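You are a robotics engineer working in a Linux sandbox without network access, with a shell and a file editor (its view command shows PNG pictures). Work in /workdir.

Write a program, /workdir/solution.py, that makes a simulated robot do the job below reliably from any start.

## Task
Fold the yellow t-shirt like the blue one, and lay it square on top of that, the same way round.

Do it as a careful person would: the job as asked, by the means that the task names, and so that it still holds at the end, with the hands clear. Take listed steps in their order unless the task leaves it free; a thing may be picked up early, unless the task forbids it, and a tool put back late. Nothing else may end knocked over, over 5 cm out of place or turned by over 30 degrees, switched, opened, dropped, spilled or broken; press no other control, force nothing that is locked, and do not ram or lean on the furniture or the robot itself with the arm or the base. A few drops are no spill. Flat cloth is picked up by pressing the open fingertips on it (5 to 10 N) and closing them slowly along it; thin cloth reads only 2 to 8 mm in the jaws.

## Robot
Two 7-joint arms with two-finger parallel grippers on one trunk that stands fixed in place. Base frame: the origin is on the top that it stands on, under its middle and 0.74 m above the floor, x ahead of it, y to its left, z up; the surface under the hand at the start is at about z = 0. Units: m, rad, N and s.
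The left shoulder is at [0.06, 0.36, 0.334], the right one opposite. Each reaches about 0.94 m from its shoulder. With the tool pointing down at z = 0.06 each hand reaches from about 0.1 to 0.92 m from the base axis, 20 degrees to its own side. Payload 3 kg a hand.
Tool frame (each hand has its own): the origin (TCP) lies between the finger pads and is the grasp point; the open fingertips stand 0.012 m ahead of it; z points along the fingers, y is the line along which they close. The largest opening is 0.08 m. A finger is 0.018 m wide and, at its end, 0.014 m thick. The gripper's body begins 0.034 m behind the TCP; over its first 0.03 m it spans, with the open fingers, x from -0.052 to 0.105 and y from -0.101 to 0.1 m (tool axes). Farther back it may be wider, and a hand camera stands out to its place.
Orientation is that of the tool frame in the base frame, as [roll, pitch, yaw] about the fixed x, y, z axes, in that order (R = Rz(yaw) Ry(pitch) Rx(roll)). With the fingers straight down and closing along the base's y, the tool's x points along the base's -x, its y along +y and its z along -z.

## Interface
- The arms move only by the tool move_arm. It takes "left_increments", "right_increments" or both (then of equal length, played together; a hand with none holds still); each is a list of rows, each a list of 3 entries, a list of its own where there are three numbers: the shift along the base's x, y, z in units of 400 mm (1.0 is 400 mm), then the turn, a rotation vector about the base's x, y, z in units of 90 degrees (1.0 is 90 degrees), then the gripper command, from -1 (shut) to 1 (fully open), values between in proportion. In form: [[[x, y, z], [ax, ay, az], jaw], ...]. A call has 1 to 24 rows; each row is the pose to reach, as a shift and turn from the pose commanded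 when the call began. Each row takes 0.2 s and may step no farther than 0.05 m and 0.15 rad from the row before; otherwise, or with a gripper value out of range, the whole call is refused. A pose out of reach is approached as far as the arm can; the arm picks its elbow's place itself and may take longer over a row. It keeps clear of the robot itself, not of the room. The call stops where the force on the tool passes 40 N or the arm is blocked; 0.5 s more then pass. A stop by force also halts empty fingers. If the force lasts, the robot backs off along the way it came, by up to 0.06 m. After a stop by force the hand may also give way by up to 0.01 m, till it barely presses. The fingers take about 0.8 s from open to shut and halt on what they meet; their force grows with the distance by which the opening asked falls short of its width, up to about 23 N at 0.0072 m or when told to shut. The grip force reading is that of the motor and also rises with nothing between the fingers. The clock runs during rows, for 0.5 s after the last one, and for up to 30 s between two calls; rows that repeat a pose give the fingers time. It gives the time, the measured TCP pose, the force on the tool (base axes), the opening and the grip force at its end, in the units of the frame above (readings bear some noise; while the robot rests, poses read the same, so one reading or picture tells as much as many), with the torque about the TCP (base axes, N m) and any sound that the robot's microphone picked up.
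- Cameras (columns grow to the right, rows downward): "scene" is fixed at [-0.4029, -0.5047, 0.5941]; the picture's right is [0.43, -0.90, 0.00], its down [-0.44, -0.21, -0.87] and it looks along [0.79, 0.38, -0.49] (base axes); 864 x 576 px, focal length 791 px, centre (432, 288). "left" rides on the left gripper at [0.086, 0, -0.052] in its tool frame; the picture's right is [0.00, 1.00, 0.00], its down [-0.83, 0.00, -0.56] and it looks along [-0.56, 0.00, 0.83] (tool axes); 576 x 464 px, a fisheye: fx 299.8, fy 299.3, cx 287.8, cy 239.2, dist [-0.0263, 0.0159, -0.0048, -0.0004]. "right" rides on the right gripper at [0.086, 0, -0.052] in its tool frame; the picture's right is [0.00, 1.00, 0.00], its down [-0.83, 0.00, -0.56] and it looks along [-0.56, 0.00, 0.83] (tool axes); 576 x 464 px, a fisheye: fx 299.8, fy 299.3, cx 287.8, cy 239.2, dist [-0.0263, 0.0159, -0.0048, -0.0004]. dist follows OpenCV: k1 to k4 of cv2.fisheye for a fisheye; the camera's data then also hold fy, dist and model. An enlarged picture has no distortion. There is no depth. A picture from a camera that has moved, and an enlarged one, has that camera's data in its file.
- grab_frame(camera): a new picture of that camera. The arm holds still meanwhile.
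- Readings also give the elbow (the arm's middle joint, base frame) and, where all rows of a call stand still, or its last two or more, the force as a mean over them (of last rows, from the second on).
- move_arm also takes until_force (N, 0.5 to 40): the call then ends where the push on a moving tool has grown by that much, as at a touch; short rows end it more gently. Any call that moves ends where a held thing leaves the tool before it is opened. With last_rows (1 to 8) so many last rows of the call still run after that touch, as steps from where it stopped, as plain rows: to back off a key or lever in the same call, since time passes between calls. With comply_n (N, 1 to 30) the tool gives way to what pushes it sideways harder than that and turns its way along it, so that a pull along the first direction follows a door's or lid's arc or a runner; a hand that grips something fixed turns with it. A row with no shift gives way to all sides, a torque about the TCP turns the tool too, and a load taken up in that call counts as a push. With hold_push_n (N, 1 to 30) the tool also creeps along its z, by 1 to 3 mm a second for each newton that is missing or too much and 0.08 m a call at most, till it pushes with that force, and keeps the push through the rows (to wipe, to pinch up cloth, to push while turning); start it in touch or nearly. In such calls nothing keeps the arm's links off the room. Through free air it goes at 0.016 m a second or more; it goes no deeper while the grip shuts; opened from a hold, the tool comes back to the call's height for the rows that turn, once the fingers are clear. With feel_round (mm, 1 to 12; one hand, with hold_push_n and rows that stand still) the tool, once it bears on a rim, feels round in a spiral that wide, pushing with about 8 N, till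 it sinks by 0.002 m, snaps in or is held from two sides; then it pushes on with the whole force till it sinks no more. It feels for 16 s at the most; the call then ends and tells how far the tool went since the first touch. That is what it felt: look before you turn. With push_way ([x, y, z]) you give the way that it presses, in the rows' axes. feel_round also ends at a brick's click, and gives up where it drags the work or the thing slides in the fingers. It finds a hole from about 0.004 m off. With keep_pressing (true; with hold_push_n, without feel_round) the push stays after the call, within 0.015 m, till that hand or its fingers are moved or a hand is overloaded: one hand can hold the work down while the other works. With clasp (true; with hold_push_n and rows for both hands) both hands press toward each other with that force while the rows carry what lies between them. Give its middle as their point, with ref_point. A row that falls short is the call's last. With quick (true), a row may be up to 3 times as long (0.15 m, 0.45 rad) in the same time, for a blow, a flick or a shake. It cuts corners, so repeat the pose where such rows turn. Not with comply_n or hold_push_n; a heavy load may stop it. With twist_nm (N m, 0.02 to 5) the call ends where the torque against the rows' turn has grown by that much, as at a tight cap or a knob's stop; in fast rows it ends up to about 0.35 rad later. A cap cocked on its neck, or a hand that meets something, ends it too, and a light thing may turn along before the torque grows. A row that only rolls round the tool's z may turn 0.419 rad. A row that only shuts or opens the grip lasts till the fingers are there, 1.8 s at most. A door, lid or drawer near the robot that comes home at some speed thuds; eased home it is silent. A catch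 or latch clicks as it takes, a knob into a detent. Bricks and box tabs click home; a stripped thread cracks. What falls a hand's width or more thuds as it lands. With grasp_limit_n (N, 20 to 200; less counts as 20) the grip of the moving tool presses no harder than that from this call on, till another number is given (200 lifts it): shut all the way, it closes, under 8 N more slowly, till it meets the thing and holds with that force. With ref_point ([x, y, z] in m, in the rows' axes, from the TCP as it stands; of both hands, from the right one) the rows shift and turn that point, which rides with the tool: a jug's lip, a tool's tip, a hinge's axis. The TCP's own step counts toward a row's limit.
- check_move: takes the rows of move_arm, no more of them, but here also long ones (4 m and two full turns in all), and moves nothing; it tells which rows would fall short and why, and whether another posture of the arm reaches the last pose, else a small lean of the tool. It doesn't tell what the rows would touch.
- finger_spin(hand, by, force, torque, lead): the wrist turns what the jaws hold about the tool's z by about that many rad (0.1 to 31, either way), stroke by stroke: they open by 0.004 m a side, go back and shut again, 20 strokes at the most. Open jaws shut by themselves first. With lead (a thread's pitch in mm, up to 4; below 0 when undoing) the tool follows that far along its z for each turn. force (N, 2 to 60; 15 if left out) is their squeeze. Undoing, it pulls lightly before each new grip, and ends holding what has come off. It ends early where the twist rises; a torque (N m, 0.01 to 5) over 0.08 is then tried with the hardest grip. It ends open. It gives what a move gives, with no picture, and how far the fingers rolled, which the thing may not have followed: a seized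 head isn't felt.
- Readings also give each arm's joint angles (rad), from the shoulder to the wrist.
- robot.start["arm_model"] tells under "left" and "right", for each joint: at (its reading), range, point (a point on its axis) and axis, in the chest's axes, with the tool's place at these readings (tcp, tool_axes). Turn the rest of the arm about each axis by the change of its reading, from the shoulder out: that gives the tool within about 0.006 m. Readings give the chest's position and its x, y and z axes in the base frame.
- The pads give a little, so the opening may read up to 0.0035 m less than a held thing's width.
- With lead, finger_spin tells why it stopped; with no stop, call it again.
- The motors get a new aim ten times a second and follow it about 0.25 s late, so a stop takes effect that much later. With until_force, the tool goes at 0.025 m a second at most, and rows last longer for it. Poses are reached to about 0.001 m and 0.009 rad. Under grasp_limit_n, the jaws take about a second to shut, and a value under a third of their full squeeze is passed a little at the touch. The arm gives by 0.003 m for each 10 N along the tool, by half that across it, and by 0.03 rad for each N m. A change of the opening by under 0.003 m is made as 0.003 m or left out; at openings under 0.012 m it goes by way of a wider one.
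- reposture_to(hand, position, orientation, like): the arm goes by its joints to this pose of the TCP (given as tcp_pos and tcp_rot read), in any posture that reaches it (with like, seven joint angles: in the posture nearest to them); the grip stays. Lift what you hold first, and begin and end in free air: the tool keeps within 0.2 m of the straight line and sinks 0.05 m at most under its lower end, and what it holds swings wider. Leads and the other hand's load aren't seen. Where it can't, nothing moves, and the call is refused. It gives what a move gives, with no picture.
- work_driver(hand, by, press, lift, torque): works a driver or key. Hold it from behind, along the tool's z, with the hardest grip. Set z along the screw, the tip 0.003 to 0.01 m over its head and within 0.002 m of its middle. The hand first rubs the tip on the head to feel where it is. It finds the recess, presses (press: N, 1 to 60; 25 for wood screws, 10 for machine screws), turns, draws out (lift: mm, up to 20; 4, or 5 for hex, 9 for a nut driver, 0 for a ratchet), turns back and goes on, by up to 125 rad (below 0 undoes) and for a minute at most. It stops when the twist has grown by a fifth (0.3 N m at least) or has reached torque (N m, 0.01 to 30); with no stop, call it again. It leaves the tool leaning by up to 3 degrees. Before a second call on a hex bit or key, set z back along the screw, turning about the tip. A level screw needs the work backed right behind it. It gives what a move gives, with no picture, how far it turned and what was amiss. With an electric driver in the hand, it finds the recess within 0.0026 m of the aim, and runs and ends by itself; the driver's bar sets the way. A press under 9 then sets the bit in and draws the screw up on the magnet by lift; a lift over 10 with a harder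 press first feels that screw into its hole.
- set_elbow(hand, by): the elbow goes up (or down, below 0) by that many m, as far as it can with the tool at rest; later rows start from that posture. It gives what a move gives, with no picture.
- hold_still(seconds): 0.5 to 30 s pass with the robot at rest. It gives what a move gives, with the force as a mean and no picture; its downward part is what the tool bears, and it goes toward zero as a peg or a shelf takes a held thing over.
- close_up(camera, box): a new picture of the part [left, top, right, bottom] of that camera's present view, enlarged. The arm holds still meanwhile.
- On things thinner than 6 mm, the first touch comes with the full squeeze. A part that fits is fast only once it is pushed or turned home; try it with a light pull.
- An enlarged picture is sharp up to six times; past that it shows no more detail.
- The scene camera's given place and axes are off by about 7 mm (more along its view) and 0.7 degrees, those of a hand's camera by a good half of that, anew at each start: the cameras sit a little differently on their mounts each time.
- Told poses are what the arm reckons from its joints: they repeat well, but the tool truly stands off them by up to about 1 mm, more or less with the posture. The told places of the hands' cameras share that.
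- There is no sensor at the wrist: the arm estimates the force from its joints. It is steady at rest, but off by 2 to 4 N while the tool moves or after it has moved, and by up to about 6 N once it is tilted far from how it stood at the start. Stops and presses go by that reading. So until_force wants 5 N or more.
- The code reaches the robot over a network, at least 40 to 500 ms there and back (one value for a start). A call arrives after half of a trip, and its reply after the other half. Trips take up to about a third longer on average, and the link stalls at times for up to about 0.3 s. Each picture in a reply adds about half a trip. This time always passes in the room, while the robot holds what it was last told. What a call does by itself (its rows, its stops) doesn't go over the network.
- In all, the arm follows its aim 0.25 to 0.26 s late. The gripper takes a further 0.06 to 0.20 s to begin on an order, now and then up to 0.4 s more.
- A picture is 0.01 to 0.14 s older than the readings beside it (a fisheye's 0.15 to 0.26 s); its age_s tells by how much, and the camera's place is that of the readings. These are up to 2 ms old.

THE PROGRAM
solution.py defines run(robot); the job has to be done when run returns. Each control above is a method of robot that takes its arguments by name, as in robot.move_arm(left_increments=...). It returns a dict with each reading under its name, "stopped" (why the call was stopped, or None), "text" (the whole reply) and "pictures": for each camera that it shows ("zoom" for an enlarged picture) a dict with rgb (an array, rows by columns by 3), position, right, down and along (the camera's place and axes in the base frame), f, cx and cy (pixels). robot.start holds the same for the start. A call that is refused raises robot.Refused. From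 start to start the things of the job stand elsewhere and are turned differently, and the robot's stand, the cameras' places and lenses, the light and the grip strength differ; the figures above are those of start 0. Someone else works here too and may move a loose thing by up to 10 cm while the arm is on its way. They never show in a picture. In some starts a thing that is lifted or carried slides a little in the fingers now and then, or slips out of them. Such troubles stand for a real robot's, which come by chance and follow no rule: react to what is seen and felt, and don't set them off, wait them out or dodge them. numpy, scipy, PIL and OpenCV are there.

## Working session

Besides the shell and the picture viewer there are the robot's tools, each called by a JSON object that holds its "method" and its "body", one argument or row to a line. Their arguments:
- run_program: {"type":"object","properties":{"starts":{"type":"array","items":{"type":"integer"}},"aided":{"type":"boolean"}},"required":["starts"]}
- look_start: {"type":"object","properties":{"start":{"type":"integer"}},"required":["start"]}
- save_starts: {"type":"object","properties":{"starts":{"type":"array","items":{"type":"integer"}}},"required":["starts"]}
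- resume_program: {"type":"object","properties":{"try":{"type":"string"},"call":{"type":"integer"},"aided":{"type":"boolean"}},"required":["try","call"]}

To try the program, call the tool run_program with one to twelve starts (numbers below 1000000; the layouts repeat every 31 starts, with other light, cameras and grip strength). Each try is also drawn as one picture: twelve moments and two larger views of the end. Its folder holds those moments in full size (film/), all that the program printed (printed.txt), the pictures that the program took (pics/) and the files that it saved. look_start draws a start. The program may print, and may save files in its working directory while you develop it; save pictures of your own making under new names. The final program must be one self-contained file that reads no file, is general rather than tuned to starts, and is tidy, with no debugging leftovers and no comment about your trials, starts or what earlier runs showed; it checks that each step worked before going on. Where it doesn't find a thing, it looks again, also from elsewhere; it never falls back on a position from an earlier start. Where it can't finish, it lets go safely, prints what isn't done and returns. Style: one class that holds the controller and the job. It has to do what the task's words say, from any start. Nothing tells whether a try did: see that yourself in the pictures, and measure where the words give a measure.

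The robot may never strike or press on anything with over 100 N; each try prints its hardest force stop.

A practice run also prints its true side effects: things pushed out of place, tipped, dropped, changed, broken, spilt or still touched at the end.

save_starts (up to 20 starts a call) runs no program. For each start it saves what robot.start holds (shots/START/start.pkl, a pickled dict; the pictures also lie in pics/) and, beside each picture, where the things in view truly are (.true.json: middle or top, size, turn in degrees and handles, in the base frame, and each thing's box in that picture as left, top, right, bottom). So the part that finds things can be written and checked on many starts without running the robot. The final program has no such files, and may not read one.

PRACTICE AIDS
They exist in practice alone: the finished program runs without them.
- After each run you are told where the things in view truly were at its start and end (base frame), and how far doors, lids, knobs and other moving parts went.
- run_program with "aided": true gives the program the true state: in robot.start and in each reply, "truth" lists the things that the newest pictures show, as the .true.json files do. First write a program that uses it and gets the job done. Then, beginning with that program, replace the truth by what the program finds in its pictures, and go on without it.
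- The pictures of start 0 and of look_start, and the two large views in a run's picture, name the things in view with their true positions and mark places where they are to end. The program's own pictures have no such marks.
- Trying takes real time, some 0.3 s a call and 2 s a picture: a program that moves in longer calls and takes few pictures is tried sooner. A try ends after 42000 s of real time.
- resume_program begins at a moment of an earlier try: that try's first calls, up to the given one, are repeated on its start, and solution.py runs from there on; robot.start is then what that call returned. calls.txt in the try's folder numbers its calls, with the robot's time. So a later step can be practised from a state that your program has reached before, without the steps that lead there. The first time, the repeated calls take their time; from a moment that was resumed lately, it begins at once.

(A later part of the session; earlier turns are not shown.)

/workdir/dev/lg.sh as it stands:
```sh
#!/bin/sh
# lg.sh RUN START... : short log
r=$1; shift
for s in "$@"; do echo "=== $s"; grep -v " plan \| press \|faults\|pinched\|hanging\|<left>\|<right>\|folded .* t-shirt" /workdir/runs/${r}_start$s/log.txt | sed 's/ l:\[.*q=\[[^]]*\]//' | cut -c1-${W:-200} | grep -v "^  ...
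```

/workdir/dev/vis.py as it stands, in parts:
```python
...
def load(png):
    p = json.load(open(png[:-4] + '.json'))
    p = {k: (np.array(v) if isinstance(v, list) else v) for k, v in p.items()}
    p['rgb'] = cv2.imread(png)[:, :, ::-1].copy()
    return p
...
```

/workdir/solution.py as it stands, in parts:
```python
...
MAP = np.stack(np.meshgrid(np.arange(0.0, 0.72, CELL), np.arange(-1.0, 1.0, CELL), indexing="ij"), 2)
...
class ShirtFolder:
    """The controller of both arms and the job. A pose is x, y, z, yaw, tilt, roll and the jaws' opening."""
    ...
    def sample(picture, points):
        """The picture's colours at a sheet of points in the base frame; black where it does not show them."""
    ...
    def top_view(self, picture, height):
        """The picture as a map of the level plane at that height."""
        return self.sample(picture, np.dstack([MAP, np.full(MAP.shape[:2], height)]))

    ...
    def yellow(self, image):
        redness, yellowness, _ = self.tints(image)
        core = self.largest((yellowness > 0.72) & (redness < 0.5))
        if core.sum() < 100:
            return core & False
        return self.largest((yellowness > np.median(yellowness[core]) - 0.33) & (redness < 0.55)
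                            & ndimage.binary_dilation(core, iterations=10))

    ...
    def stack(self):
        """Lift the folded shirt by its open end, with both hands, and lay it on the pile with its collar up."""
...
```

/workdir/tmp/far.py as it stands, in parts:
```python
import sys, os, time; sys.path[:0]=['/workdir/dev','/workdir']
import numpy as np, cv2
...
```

```bash
cd /workdir; cat tmp/far.txt; W=200 dev/lg.sh 025 8 29 25 19 5 11 | grep -v "survey\|STOP stopped in row . (.* hand): the force on the tool changed\|state span\|state length\|<scene>\|state film"; cat > dev/crop.py <<'EOF'
"""crop.py out cols 'run_start:index,index' ... : rectified crops of zoom pictures around the yellow shirt"""
import sys; sys.path[:0]=['/workdir/dev','/workdir']
import numpy as np, cv2, glob, vis, os
from solution import *
x=ShirtFolder.__new__(ShirtFolder); ims=[]; cols=int(sys.argv[2]); R=float(os.environ.get('R',.16)); N=int(os.environ.get('N',400))
for a in sys.argv[3:]:
    r,ks=a.split(':'); z=sorted(glob.glob(f"/workdir/runs/{r.replace('_','_start')}/pics/*zoom.png"))
    for k in map(int,ks.split(',')):
        p=vis.load(z[k]); m=x.yellow(x.top_view(p,.03)); c=MAP[m].mean(0) if m.any() else np.array([.3,0])
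        g=np.stack(np.meshgrid(c[0]+np.linspace(R,-R,N),c[1]+np.linspace(R,-R,N),indexing='ij'),2)
        im=np.ascontiguousarray(x.sample(p,np.dstack([g,np.full(g.shape[:2],0.03)]))[...,::-1])
        cv2.putText(im,f'{r} {os.path.basename(z[k])[:3]}',(4,16),0,.55,(255,0,255),1); ims.append(im)
ims+=[ims[0]*0]*(-len(ims)%cols)
cv2.imwrite(sys.argv[1],np.vstack([np.hstack(ims[i:i+cols]) for i in range(0,len(ims),cols)]))
EOF
```

```text
10 True pile [ 0.16 -0.59  0.04  0.21  0.17] stage [ 0.38 -0.16 -0.17  0.22  0.18]
  dy 0.00:     --     --     --     --     --
  dy 0.03:     --     --     --   13.3   16.9
  dy 0.06:     --     --   24.2    9.1    4.6
  dy 0.09:     --     --     --   11.0    7.1
10 False pile [ 0.16 -0.59  0.04  0.21  0.17] stage [ 0.46 -0.04  2.97  0.22  0.18]
  dy 0.00:     --     --     --     --     --
  dy 0.03:     --     --   20.1    8.8   21.9
  dy 0.06:     --     --   40.4   11.5    4.1
  dy 0.09:     --     --     --    6.9    3.4
0 True pile [ 0.22 -0.6   0.07  0.21  0.17] stage [ 0.38 -0.16 -0.17  0.22  0.18]
  dy 0.00:     --     --     --     --     --
  dy 0.03:   38.3   13.8   20.9     --     --
  dy 0.06:     --   18.3   11.9    8.9     --
  dy 0.09:   17.7   10.7    8.2    6.9    7.9
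0 False pile [ 0.22 -0.6   0.07  0.21  0.17] stage [ 0.45 -0.02  2.97  0.22  0.18]
  dy 0.00:     --     --     --     --     --
  dy 0.03:     --   14.5   26.3     --     --
  dy 0.06:     --    8.2    6.8    3.8   25.6
  dy 0.09:   21.0   10.5    7.4    3.1    2.8
28 True pile [ 0.28 -0.54 -0.23  0.2   0.17] stage [ 0.39 -0.14 -0.37  0.22  0.18]
  dy 0.00:     --     --     --     --     --
  dy 0.03:    9.2    7.6     --     --     --
  dy 0.06:    8.8    7.5    5.4   11.5     --
  dy 0.09:    7.0    7.1    5.3    5.6    6.9
28 False pile [ 0.28 -0.54 -0.23  0.2   0.17] stage [ 0.46 -0.06  2.77  0.22  0.18]
  dy 0.00:     --     --     --     --     --
  dy 0.03:    5.8    4.0     --     --     --
  dy 0.06:    4.9    3.7    2.5    3.4     --
  dy 0.09:    5.8    4.2    2.9    2.3    2.3
20 True pile [ 0.25 -0.5   0.31  0.21  0.17] stage [ 0.38 -0.16 -0.17  0.22  0.18]
  dy 0.00:   20.6    5.1    2.4    2.1    1.8
  dy 0.03:   12.9    6.0    3.7    2.1    1.9
  dy 0.06:   20.0    6.5    6.9    2.0    1.8
  dy 0.09:   29.9   10.4    8.3    2.1    2.1
20 False pile [ 0.25 -0.5   0.31  0.21  0.17] stage [ 0.45 -0.02  3.17  0.22  0.18]
  dy 0.00:   17.7    5.2    3.2    2.1    2.2
  dy 0.03:   18.9    8.3    2.8    2.3    1.7
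  dy 0.06:   22.5   13.5    8.9    3.7    3.1
  dy 0.09:   24.2   13.7    9.9    8.4    5.5
12 True pile [ 0.32 -0.51  0.56  0.21  0.17] stage [ 0.36 -0.16  0.03  0.22  0.18]
  dy 0.00:    9.9   10.1    6.5    2.8    3.3
  dy 0.03:    3.5    8.1    5.7    1.8    2.5
  dy 0.06:    4.1    2.3    4.7    2.6    1.9
  dy 0.09:    3.4    2.6    2.1    1.5    2.2
12 False pile [ 0.32 -0.51  0.56  0.21  0.17] stage [ 0.45 -0.02  3.17  0.22  0.18]
  dy 0.00:    4.9   11.9   10.9    3.6    3.3
  dy 0.03:   11.5    3.2    9.7    2.8    2.2
  dy 0.06:   10.6   13.8    8.9    3.3    3.4
  dy 0.09:    7.7    4.3    3.6    2.4    3.4
=== 8
  85.5   754 slanting shape=[ 0.379  0.209  0.083 -0.232  0.008  1.066 -0.177  0.273] error=0.012
 199.3  1712 slanting shape=[ 0.424  0.137  0.074 -0.213 -0.139  1.069 -0.11   0.286] error=0.007
 248.6  2018 lie shape=[0.082 0.179 0.14  0.104 0.421 0.428 0.061 0.864] error=0.004 front=0.262
 289.4  2228 lie shape=[0.086 0.078 0.161 0.155 0.424 0.44  0.004 0.65 ] error=0.003 front=0.854
 329.6  2455 lie shape=[0.086 0.102 0.151 0.129 0.431 0.441 0.037 0.769] error=0.003 front=0.319
 355.9  2557 strip box=[ 0.306 -0.377 -1.645  0.423  0.163] over=0.011
 355.9  2557 half up=False landing=[ 0.292 -0.541] radius=0.172
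 373.8  2655 hem shift=[0.014 0.007] spans=[0.129 0.119]
 373.8  2657 hem shift=[-0.004  0.001] spans=[0.124 0.119]
 393.4  2758 packet box=[ 0.324 -0.165 -1.658  0.207  0.179] front=0.258 offset=[-0.01   0.015] over=0.012 fill=1.011
 393.4  2758 stages best=[ 0.028  0.354 -0.125 -0.058  1.6  ]
 410.5  2848 packet box=[ 0.345 -0.122 -0.098  0.206  0.179] front=0.321 offset=[-0.017  0.001] over=0.012 fill=1.012
 410.5  2848 stages best=[ 0.014  0.345 -0.122 -0.098  0.   ]
 410.5  2848 carry length=0.215 hang=0.157 turn=0.341 gaps=[0.058 0.059]
 426.9  2929 folding off=[0. 0.] pile=[ 0.26   0.11  -2.898  0.203  0.168] end=[-1.315  0.347 -0.324  1.815 -0.346 -0.035]
 448.6  3143 packet box=[ 0.239  0.114 -2.997  0.202  0.178] front=0.432 offset=[-0.004 -0.019] over=0.006 fill=1.002
 448.6  3143 square shift=[ 0.02  -0.004] turn=0.098
 470.5  3236 packet box=[ 0.245  0.113 -2.986  0.214  0.182] front=0.12 offset=[-0.01 -0.02] over=0.009 fill=0.997
 470.5  3236 square shift=[ 0.014 -0.003] turn=0.088
 494.9  3315 packet box=[ 0.248  0.114 -3.01   0.219  0.18 ] front=0.2 offset=[-0.011 -0.002] over=0.012 fill=1.001
 494.9  3315 square shift=[ 0.011 -0.004] turn=0.111
 508.3  3383 packet box=[ 0.252  0.114 -3.009  0.224  0.179] front=0.206 offset=[-0.02 -0.01] over=0.012 fill=0.996
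 508.3  3383 square shift=[ 0.008 -0.004] turn=0.11
 521.8  3447 packet box=[ 0.255  0.114 -2.992  0.227  0.179] front=0.203 offset=[-0.015 -0.015] over=0.012 fill=0.99
 521.8  3447 square shift=[ 0.005 -0.003] turn=0.094
 529.7  3488 state TROUBLE square_up the shirt does not lie square on the pile
 534.3  3502 packet box=[ 0.257  0.114 -2.975  0.228  0.179] front=0.214 offset=[ 0.004 -0.018] over=0.012 fill=0.991
 534.3  3502 square shift=[ 0.003 -0.003] turn=0.077
=== 29
  80.1   763 STOP stopped in row 4 (right hand): the held thing left the tool; the commanded pose is now the measured one
  80.1   763 state TROUBLE shake_out the shirt slipped from the fingers
 257.2  2111 slanting shape=[ 0.417  0.177  0.055 -0.224 -0.033  1.097 -0.023  0.29 ] error=0.006
 300.2  2331 lie shape=[0.089 0.136 0.154 0.125 0.392 0.429 0.041 0.615] error=0.005 front=1.0
 342.5  2550 lie shape=[ 0.088  0.09   0.16   0.135  0.425  0.429 -0.023  0.622] error=0.003 front=0.324
 370.7  2661 strip box=[ 0.312 -0.374 -1.641  0.416  0.169] over=0.007
 370.7  2661 half up=False landing=[ 0.297 -0.533] radius=0.171
 398.5  2766 state TROUBLE fold_in_half a pinch caught too little
 407.0  2773 strip box=[ 0.312 -0.375 -1.643  0.415  0.171] over=0.007
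 407.0  2774 half up=False landing=[ 0.297 -0.533] radius=0.169
 434.4  2896 hem shift=[-0.022 -0.009] spans=[0.139 0.123]
 434.4  2902 hem shift=[-0.028 -0.003] spans=[0.136 0.123]
 461.5  2971 packet box=[ 0.296 -0.203 -1.527  0.215  0.181] front=0.309 offset=[-0.018 -0.008] over=0.01 fill=0.997
 461.5  2971 stages best=[ 0.031  0.371 -0.183 -0.127  1.4  ]
 482.7  3075 packet box=[ 0.371 -0.179 -0.172  0.215  0.182] front=0.24 offset=[-0.006 -0.008] over=0.011 fill=1.003
 482.7  3075 stages best=[ 0.016  0.371 -0.179 -0.172  0.   ]
 482.7  3075 carry length=0.224 hang=0.155 turn=-0.366 gaps=[0.058 0.067]
 509.2  3240 state TROUBLE stack a pinch caught too little
 523.5  3261 packet box=[ 0.372 -0.183 -0.135  0.208  0.181] front=0.319 offset=[-0.017 -0.004] over=0.01 fill=1.003
 523.5  3261 stages best=[ 0.007  0.372 -0.183 -0.135  0.   ]
 523.5  3261 carry length=0.214 hang=0.143 turn=-0.403 gaps=[0.058 0.068]
 550.7  3415 state TROUBLE stack a pinch caught too little
 566.0  3435 packet box=[ 0.374 -0.185 -0.08   0.203  0.182] front=0.381 offset=[-0.02  -0.001] over=0.014 fill=1.002
 566.0  3435 stages best=[ 0.006  0.374 -0.185 -0.08   0.   ]
 566.0  3435 carry length=0.213 hang=0.126 turn=-0.459 gaps=[0.058 0.079]
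 596.1  3627 state TROUBLE stack a pinch caught too little
 596.1  3627 enough
=== 25
  96.5   816 slanting shape=[ 0.394  0.173  0.089 -0.217  0.033  1.09  -0.042  0.276] error=0.008
 115.3   859 STOP stopped in row 2 (right hand): the force on the tool passed its limit at 53 N (the readings are from after the stop); the commanded pose is 
 150.7  1152 lie shape=[0.093 0.159 0.159 0.127 0.404 0.43  0.202 0.264] error=0.005 front=0.294
 193.5  1379 lie shape=[ 0.091  0.075  0.16   0.154  0.426  0.444 -0.01   0.372] error=0.002 front=0.661
 237.1  1600 lie shape=[0.089 0.117 0.155 0.132 0.426 0.445 0.126 0.402] error=0.002 front=0.377
 266.2  1714 strip box=[ 0.292 -0.397 -1.648  0.425  0.177] over=0.011
 266.2  1715 half up=False landing=[ 0.281 -0.557] radius=0.172
 288.4  1847 hem shift=[-0.002  0.01 ] spans=[0.14  0.135]
 288.4  1852 hem shift=[-0.01   0.009] spans=[0.137 0.135]
 306.0  1935 packet box=[ 0.306 -0.159 -1.697  0.221  0.182] front=0.397 offset=[-0.007 -0.018] over=0.013 fill=1.015
 306.0  1935 stages best=[ 0.033  0.306 -0.079  0.103  1.8  ]
 327.3  2069 packet box=[ 0.312 -0.083  0.043  0.22   0.184] front=0.278 offset=[0.    0.019] over=0.014 fill=1.013
 327.3  2069 stages best=[ 0.005  0.312 -0.083  0.043  0.   ]
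 327.3  2069 carry length=0.228 hang=0.167 turn=-0.565 gaps=[0.063 0.058]
 350.1  2182 folding off=[0. 0.] pile=[0.222 0.166 2.62  0.206 0.172] end=[-2.227 -0.403 -0.543  1.061 -0.219 -0.04 ]
 373.9  2431 packet box=[0.213 0.177 2.711 0.193 0.18 ] front=0.564 offset=[-0.004 -0.007] over=0.017 fill=0.999
 373.9  2431 square shift=[ 0.009 -0.012] turn=-0.091
 390.7  2530 packet box=[0.218 0.174 2.729 0.193 0.187] front=0.296 offset=[0.011 0.009] over=0.014 fill=0.977
 390.7  2530 square shift=[ 0.004 -0.009] turn=-0.109
 406.6  2607 packet box=[0.219 0.172 2.723 0.195 0.19 ] front=0.426 offset=[ 0.002 -0.02 ] over=0.014 fill=0.97
 406.6  2607 square shift=[ 0.003 -0.007] turn=-0.103
 422.3  2695 packet box=[0.219 0.172 2.717 0.196 0.189] front=0.282 offset=[0.02  0.016] over=0.012 fill=0.969
 422.3  2695 square shift=[ 0.003 -0.007] turn=-0.097
 437.6  2769 packet box=[0.219 0.173 2.729 0.196 0.191] front=0.422 offset=[-0.02   0.005] over=0.012 fill=0.967
 437.6  2769 square shift=[ 0.003 -0.007] turn=-0.109
 447.6  2823 state TROUBLE square_up the shirt does not lie square on the pile
 452.3  2847 packet box=[0.22  0.172 2.709 0.197 0.19 ] front=0.36 offset=[0.018 0.012] over=0.013 fill=0.965
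 452.3  2847 square shift=[ 0.003 -0.007] turn=-0.089
 467.5  2926 packet box=[0.22  0.173 2.719 0.197 0.192] front=0.258 offset=[0.02  0.013] over=0.011 fill=0.96
 467.5  2926 square shift=[ 0.002 -0.007] turn=-0.099
 483.5  3007 packet box=[0.22  0.172 2.724 0.198 0.193] front=0.398 offset=[ 0.009 -0.015] over=0.012 fill=0.949
 483.5  3007 square shift=[ 0.002 -0.007] turn=-0.104
 499.6  3084 packet box=[0.22  0.173 2.731 0.197 0.193] front=0.289 offset=[0.02  0.014] over=0.011 fill=0.955
 499.6  3084 square shift=[ 0.002 -0.007] turn=-0.111
 514.1  3164 packet box=[0.22  0.172 2.705 0.199 0.191] front=0.26 offset=[ 0.011 -0.014] over=0.011 fill=0.95
 514.1  3164 square shift=[ 0.002 -0.006] turn=-0.085
 524.0  3229 state TROUBLE square_up the shirt does not lie square on the pile
 528.6  3253 packet box=[0.221 0.168 2.703 0.197 0.195] front=0.282 offset=[-0.02  -0.006] over=0.009 fill=0.944
 528.6  3253 square shift=[ 0.001 -0.003] turn=-0.083
 543.1  3322 packet box=[0.221 0.167 2.677 0.199 0.193] front=0.267 offset=[-0.011  0.006] over=0.01 fill=0.944
 543.1  3322 square shift=[ 0.002 -0.002] turn=-0.057
=== 19
 167.3  1492 slanting shape=[ 0.442  0.133  0.061 -0.218 -0.041  1.087 -0.023  0.271] error=0.006
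 217.2  1779 lie shape=[0.089 0.146 0.143 0.114 0.415 0.433 0.019 0.957] error=0.004 front=0.315
 244.9  1903 strip box=[ 0.295  0.338 -1.591  0.415  0.174] over=0.008
 244.9  1903 half up=True landing=[0.297 0.558] radius=0.197
 272.2  2066 hem shift=[ 0.005 -0.007] spans=[0.154 0.136]
 272.2  2070 hem shift=[ 0.004 -0.003] spans=[0.138 0.136]
 301.0  2192 packet box=[0.295 0.136 1.588 0.212 0.187] front=0.746 offset=[-0.012  0.012] over=0.009 fill=1.001
 301.0  2192 stages best=[ 0.028  0.355  0.116  0.188 -1.4  ]
 320.4  2289 packet box=[0.351 0.117 0.267 0.211 0.189] front=0.745 offset=[-0.011  0.016] over=0.009 fill=0.995
 320.4  2289 stages best=[0.017 0.351 0.117 0.267 0.   ]
 320.4  2289 carry length=0.218 hang=0.161 turn=0.205 gaps=[0.05  0.059]
 346.3  2513 state TROUBLE stack a pinch caught too little
 357.3  2542 packet box=[0.36  0.122 0.235 0.217 0.187] front=0.502 offset=[-0.012  0.015] over=0.015 fill=0.993
 357.3  2542 stages best=[0.005 0.36  0.122 0.235 0.   ]
 357.3  2542 carry length=0.23 hang=0.16 turn=0.236 gaps=[0.05 0.08]
 397.7  2767 state TROUBLE stack a pinch caught too little
 409.3  2788 packet box=[0.362 0.126 0.199 0.217 0.186] front=0.461 offset=[0.002 0.013] over=0.013 fill=0.996
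 409.3  2788 stages best=[0.004 0.362 0.126 0.199 0.   ]
 409.3  2788 carry length=0.229 hang=0.155 turn=0.267 gaps=[0.05 0.08]
 433.5  2924 folding off=[0. 0.] pile=[ 0.195 -0.148  0.466  0.207  0.171] end=[-1.112 -0.188 -0.052  2.007 -0.102  0.28 ]
 455.4  3161 packet box=[ 0.193 -0.141  0.263  0.219  0.193] front=0.141 offset=[-0.011  0.004] over=0.026 fill=0.952
 455.4  3161 square shift=[ 0.001 -0.007] turn=0.203
 470.4  3265 packet box=[ 0.191 -0.151  0.779  0.201  0.206] front=0.277 offset=[ 0.001 -0.014] over=0.024 fill=0.958
 470.4  3265 square shift=[0.003 0.003] turn=-0.313
 484.8  3336 packet box=[ 0.192 -0.143  0.682  0.198  0.211] front=0.248 offset=[ 0.02  -0.011] over=0.019 fill=0.961
 484.8  3336 square shift=[ 0.003 -0.005] turn=-0.216
 501.0  3414 packet box=[ 0.192 -0.144  0.627  0.197  0.218] front=0.345 offset=[ 0.013 -0.011] over=0.018 fill=0.951
 501.0  3414 square shift=[ 0.002 -0.004] turn=-0.161
 525.7  3477 packet box=[ 0.192 -0.144  0.616  0.197  0.218] front=0.403 offset=[ 0.013 -0.012] over=0.018 fill=0.952
 525.7  3477 square shift=[ 0.003 -0.004] turn=-0.15
 539.2  3507 state TROUBLE square_up the shirt does not lie square on the pile
 548.4  3526 packet box=[ 0.192 -0.145  0.628  0.197  0.219] front=0.427 offset=[ 0.013 -0.012] over=0.019 fill=0.953
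 548.4  3526 square shift=[ 0.002 -0.003] turn=-0.162
 573.7  3592 packet box=[ 0.192 -0.144  0.625  0.197  0.219] front=0.392 offset=[ 0.013 -0.012] over=0.019 fill=0.947
 573.7  3592 square shift=[ 0.003 -0.004] turn=-0.159
 600.2  3654 packet box=[ 0.192 -0.144  0.624  0.197  0.219] front=0.444 offset=[ 0.014 -0.011] over=0.019 fill=0.947
 600.2  3654 square shift=[ 0.003 -0.004] turn=-0.158
 617.1  3719 packet box=[ 0.192 -0.144  0.604  0.197  0.219] front=0.288 offset=[ 0.011 -0.012] over=0.019 fill=0.946
 617.1  3719 square shift=[ 0.003 -0.004] turn=-0.138
 631.0  3763 packet box=[ 0.192 -0.144  0.61   0.196  0.219] front=0.244 offset=[ 0.011 -0.012] over=0.019 fill=0.948
 631.0  3763 square shift=[ 0.003 -0.004] turn=-0.144
 641.5  3798 state TROUBLE square_up the shirt does not lie square on the pile
 646.4  3815 packet box=[ 0.192 -0.144  0.61   0.197  0.219] front=0.249 offset=[ 0.012 -0.012] over=0.02 fill=0.946
 646.4  3815 square shift=[ 0.003 -0.004] turn=-0.144
 663.2  3869 packet box=[ 0.192 -0.144  0.603  0.197  0.219] front=0.299 offset=[ 0.011 -0.012] over=0.02 fill=0.948
 663.2  3869 square shift=[ 0.003 -0.004] turn=-0.137
 680.0  3930 packet box=[ 0.192 -0.144  0.611  0.196  0.22 ] front=0.243 offset=[ 0.011 -0.011] over=0.019 fill=0.945
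 680.0  3930 square shift=[ 0.003 -0.004] turn=-0.145
 696.7  3985 packet box=[ 0.192 -0.144  0.61   0.196  0.22 ] front=0.251 offset=[ 0.012 -0.012] over=0.019 fill=0.946
 696.7  3985 square shift=[ 0.003 -0.004] turn=-0.144
 713.1  4055 packet box=[ 0.192 -0.145  0.609  0.197  0.22 ] front=0.229 offset=[ 0.012 -0.012] over=0.02 fill=0.945
 713.1  4055 square shift=[ 0.003 -0.003] turn=-0.143
 724.4  4112 state TROUBLE square_up the shirt does not lie square on the pile
 724.4  4112 enough
=== 5
  80.5   707 slanting shape=[ 0.432  0.131  0.085 -0.214  0.042  1.064 -0.097  0.284] error=0.006
 123.9   974 lie shape=[0.075 0.155 0.148 0.112 0.403 0.428 0.105 0.801] error=0.004 front=0.338
 159.9  1193 lie shape=[0.091 0.089 0.162 0.153 0.422 0.439 0.057 0.592] error=0.003 front=0.733
 200.0  1411 lie shape=[0.089 0.11  0.152 0.125 0.426 0.439 0.055 0.738] error=0.002 front=0.247
 231.6  1559 strip box=[ 0.311 -0.378 -1.674  0.423  0.171] over=0.009
 231.6  1559 half up=False landing=[ 0.291 -0.541] radius=0.173
 257.0  1686 hem shift=[0.005 0.023] spans=[0.127 0.122]
 257.0  1688 hem shift=[-0.001  0.022] spans=[0.132 0.122]
 280.5  1779 packet box=[ 0.336 -0.151 -1.728  0.213  0.176] front=0.35 offset=[ 0.019 -0.017] over=0.01 fill=1.013
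 280.5  1779 stages best=[ 0.027  0.351 -0.111 -0.128  1.6  ]
 297.7  1881 packet box=[ 0.348 -0.115 -0.173  0.214  0.175] front=0.307 offset=[0.001 0.018] over=0.01 fill=1.014
 297.7  1881 stages best=[ 0.007  0.348 -0.115 -0.173  0.   ]
 297.7  1881 carry length=0.222 hang=0.162 turn=0.031 gaps=[0.07  0.058]
 315.7  2022 folding off=[0. 0.] pile=[0.313 0.237 3.    0.204 0.169] end=[-1.82  -0.272 -0.513  1.429 -0.18  -0.009]
 339.1  2312 packet box=[0.292 0.243 3.025 0.199 0.179] front=0.629 offset=[-0.006  0.002] over=0.004 fill=1.013
 339.1  2312 square shift=[ 0.021 -0.006] turn=-0.025
 353.6  2409 packet box=[0.309 0.238 3.003 0.202 0.182] front=0.494 offset=[ 0.009 -0.008] over=0.003 fill=1.008
 353.6  2409 square shift=[ 0.004 -0.002] turn=-0.003
=== 11
  92.8   857 slanting shape=[ 0.416  0.162  0.107 -0.24   0.059  1.049  0.     0.28 ] error=0.008
 136.5  1151 lie shape=[0.094 0.171 0.149 0.11  0.408 0.436 0.066 0.876] error=0.004 front=0.25
 170.5  1322 lie shape=[0.082 0.071 0.159 0.178 0.433 0.437 0.056 0.943] error=0.003 front=0.572
 208.3  1536 lie shape=[ 0.09   0.101  0.157  0.144  0.435  0.437 -0.099  0.813] error=0.003 front=0.315
 232.8  1643 strip box=[ 0.346 -0.078 -1.611  0.42   0.164] over=0.006
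 232.8  1643 half up=False landing=[ 0.34 -0.24] radius=0.171
 261.3  1778 hem shift=[ 0.012 -0.007] spans=[0.124 0.112]
 261.3  1781 hem shift=[-0.004  0.002] spans=[0.113 0.112]
 283.8  1926 packet box=[ 0.341 -0.213 -1.623  0.21   0.182] front=0.235 offset=[ 0.012 -0.017] over=0.01 fill=0.997
 283.8  1926 stages best=[ 0.033  0.476 -0.053  3.06  -1.6  ]
 301.7  2036 packet box=[ 0.473 -0.048 -3.161  0.22   0.182] front=0.251 offset=[ 0.017 -0.019] over=0.01 fill=0.998
 301.7  2036 stages best=[ 0.004  0.473 -0.048  3.122  0.   ]
 301.7  2036 carry length=0.228 hang=0.165 turn=-0.523 gaps=[0.074 0.058]
 318.2  2137 folding off=[0. 0.] pile=[ 0.295 -0.46  -0.543  0.202  0.168] end=[-2.128 -0.323  0.307  1.025 -0.046  0.176]
 344.5  2440 packet box=[ 0.287 -0.461 -0.68   0.197  0.174] front=0.616 offset=[-0.012 -0.011] over=0.005 fill=1.01
 344.5  2440 square shift=[0.008 0.001] turn=0.137
 356.3  2535 packet box=[ 0.291 -0.459 -0.611  0.196  0.184] front=0.299 offset=[-0.006 -0.018] over=0.006 fill=1.009
 356.3  2535 square shift=[ 0.004 -0.002] turn=0.069
```

```bash
cd /workdir && for s in 8 29 25 19 5 11; do ls runs/025_start$s/pics/*zoom.png | wc -l; done; N=350 python dev/crop.py tmp/a.png 5 025_8:-7,-6,-5,-3,-1 025_25:-13,-12,-11,-9,-1 025_19:-22,-20,-18,-16,-15 025_5:-4,-3,-2,-1 025_29:-6 025_11:-4,-3,-2,-1 025_29:-3; for s in 8 29 25 19 5 11; do echo == $s; grep -A300 " half " runs/025_start$s/log.txt | grep "pinched" | sed 's/q=\[[^]]*\]//g' | cut -c1-230; grep rect runs/025_start$s/log.txt | grep -v scene | grep -v "top 0.[123]"| tail -2 | cut -c120-; done
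```

```text
16
14
21
26
11
11
== 8
 369.4  2610 pinched l:[ 0.257 -0.192  0.017 -0.163 -0.248 -0.053] F[0.8, 0.6, 2.6] w=0.0046  r:[ 0.38  -0.201  0.018 -0.162  0.726 -0.046] F[-0.1, -0.2, -0.5] w=0.0046 
 426.9  2929 pinched l:[ 0.41  -0.062  0.019 -1.661 -0.1   -0.093] F[0.6, 0.5, 4.7] w=0.0078  r:[ 0.396 -0.195  0.021  1.473 -0.387  0.095] F[4.5, 0.5, 4.9] w=0.0065 
06]] neck [0.227, 0.072, 0.08] open 0.28 top 0.089 rect [[0.385, 0.059], [0.322, 0.208], [0.124, 0.17], [0.165, 0.007]] 
]] neck [0.234, 0.068, 0.082] open 0.28 top 0.091 rect [[0.383, 0.051], [0.321, 0.209], [0.124, 0.168], [0.169, 0.005]] 
== 29
 394.1  2729 pinched l:[ 0.262 -0.185  0.019 -3.175  0.572  0.051] F[-0.8, 0.4, 6.1] w=0.0034  r:[ 0.383 -0.193  0.018  3.022 -0.464  0.055] F[-2.3, 1.6, 2.6] w=0.0 
 429.7  2854 pinched l:[ 0.26  -0.19   0.017 -0.028 -0.075 -0.06 ] F[-0.2, 2.0, 5.2] w=0.0042  r:[ 0.386 -0.198  0.018  2.901 -0.405  0.051] F[0.9, 1.8, 6.4] w=0.0027 
 504.6  3185 pinched l:[ 0.435 -0.117  0.019 -1.781 -0.239 -0.093] F[1.6, -2.6, 3.3] w=0.0046  r:[ 0.412 -0.257  0.02   1.418  0.042  0.084] F[1.6, -0.7, 10.6] w=0.0091 
 545.7  3363 pinched l:[ 0.424 -0.114  0.02   1.498  0.367  0.1  ] F[2.5, -2.9, 3.5] w=0.0042  r:[ 0.407 -0.257  0.021  1.425 -0.368  0.081] F[4.1, 1.8, 11.1] w=0.0087 
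 586.5  3529 pinched l:[ 0.407 -0.109  0.019 -1.643 -0.182 -0.093] F[-0.3, 0.2, 4.5] w=0.0049  r:[ 0.399 -0.255  0.02   1.51   0.066  0.07 ] F[1.3, 1.4, 7.2] w=0.0099 
, 0.006]] neck [0.48, -0.199, 0.002] open 0.26 top 0.045 rect  
3, 0.006]] neck [0.502, -0.218, 0.002] open 0.27 top 0.039 rect  
== 25
 283.9  1796 pinched l:[ 0.241 -0.207  0.017 -0.091 -0.197 -0.056] F[2.4, 0.4, 4.2] w=0.0039  r:[ 0.373 -0.215  0.018 -0.203  0.698 -0.049] F[-3.2, -1.4, 7.1] w=0.0039 
 350.1  2182 pinched l:[ 0.373 -0.014  0.021 -1.499 -0.141 -0.088] F[5.6, 0.2, 10.1] w=0.0088  r:[ 0.378 -0.15   0.021  1.625 -0.326  0.096] F[0.5, -0.1, 7.8] w=0.0076 
065]] neck [0.154, 0.209, 0.047] open 0.25 top 0.095 rect [[0.311, 0.199], [0.158, 0.29], [0.105, 0.126], [0.267, 0.035]] 
64]] neck [0.156, 0.209, 0.047] open 0.25 top 0.095 rect [[0.309, 0.189], [0.158, 0.29], [0.102, 0.135], [0.267, 0.034]] 
== 19
 267.6  2002 pinched l:[ 0.351  0.158  0.018 -2.938 -0.45  -0.04 ] F[-1.9, 1.2, 7.1] w=0.0042  r:[ 0.231  0.164  0.017 -0.037 -0.147  0.046] F[0.0, -3.6, 5.9] w=0.0035 
 337.0  2389 pinched l:[ 0.39   0.204  0.02  -1.372  0.104 -0.102] F[2.8, 2.8, 9.2] w=0.0042  r:[ 0.428  0.064  0.022  1.896 -0.358  0.091] F[2.0, 0.1, 4.8] w=0.0073 
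 388.2  2657 pinched l:[ 0.398  0.206  0.02  -1.341  0.016 -0.109] F[2.3, 2.8, 8.7] w=0.0046  r:[ 0.432  0.068  0.019  1.81  -0.035  0.075] F[0.8, 0.7, 4.6] w=0.0063 
 433.5  2924 pinched l:[ 0.399  0.208  0.02  -1.362  0.002 -0.104] F[3.2, 1.6, 11.2] w=0.0077  r:[ 0.428  0.071  0.02   1.768 -0.014  0.068] F[1.5, 0.3, 6.7] w=0.008 
] neck [0.472, 0.13, 0.002] open 0.28 top 0.047 rect  
13]] neck [0.474, 0.118, 0.002] open 0.28 top 0.048 rect  
== 5
 252.1  1634 pinched l:[ 0.265 -0.188  0.017 -0.102 -0.091 -0.051] F[-0.9, 3.2, 4.8] w=0.0042  r:[ 0.394 -0.202  0.018  2.95  -0.389  0.051] F[-1.2, -0.2, 3.2] w=0.0061 
 315.7  2022 pinched l:[ 0.422 -0.064  0.021 -1.732 -0.123 -0.081] F[1.8, 0.5, 9.7] w=0.0083  r:[ 0.399 -0.187  0.021  1.4   -0.407  0.102] F[0.5, -0.3, 11.0] w=0.008 
.06]] neck [0.216, 0.261, 0.071] open 0.25 top 0.086 rect [[0.401, 0.311], [0.206, 0.336], [0.189, 0.168], [0.385, 0.138]] 
]] neck [0.225, 0.257, 0.063] open 0.26 top 0.082 rect [[0.419, 0.303], [0.222, 0.335], [0.201, 0.168], [0.403, 0.131]] 
== 11
 258.0  1736 pinched l:[ 0.292  0.107  0.016 -0.033 -0.038 -0.055] F[0.6, 3.6, 6.0] w=0.0046  r:[ 0.418  0.102  0.019 -0.114  0.697 -0.047] F[-1.0, -0.2, 5.1] w=0.0038 
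 318.2  2137 pinched l:[ 0.416  0.02   0.02  -1.601 -0.035  0.096] F[-3.3, -0.2, 7.6] w=0.0073  r:[ 0.411 -0.112  0.02   1.566 -0.016 -0.088] F[-1.7, 0.9, 10.8] w=0.0084 
18, 0.056]] neck [0.343, -0.513, 0.076] open 0.25 top 0.086 rect [[0.172, -0.469], [0.323, -0.586], [0.422, -0.452], [0.271, -0.333]] 
, 0.056]] neck [0.376, -0.52, 0.051] open 0.26 top 0.089 rect [[0.176, -0.471], [0.324, -0.588], [0.425, -0.448], [0.268, -0.332]] 
```

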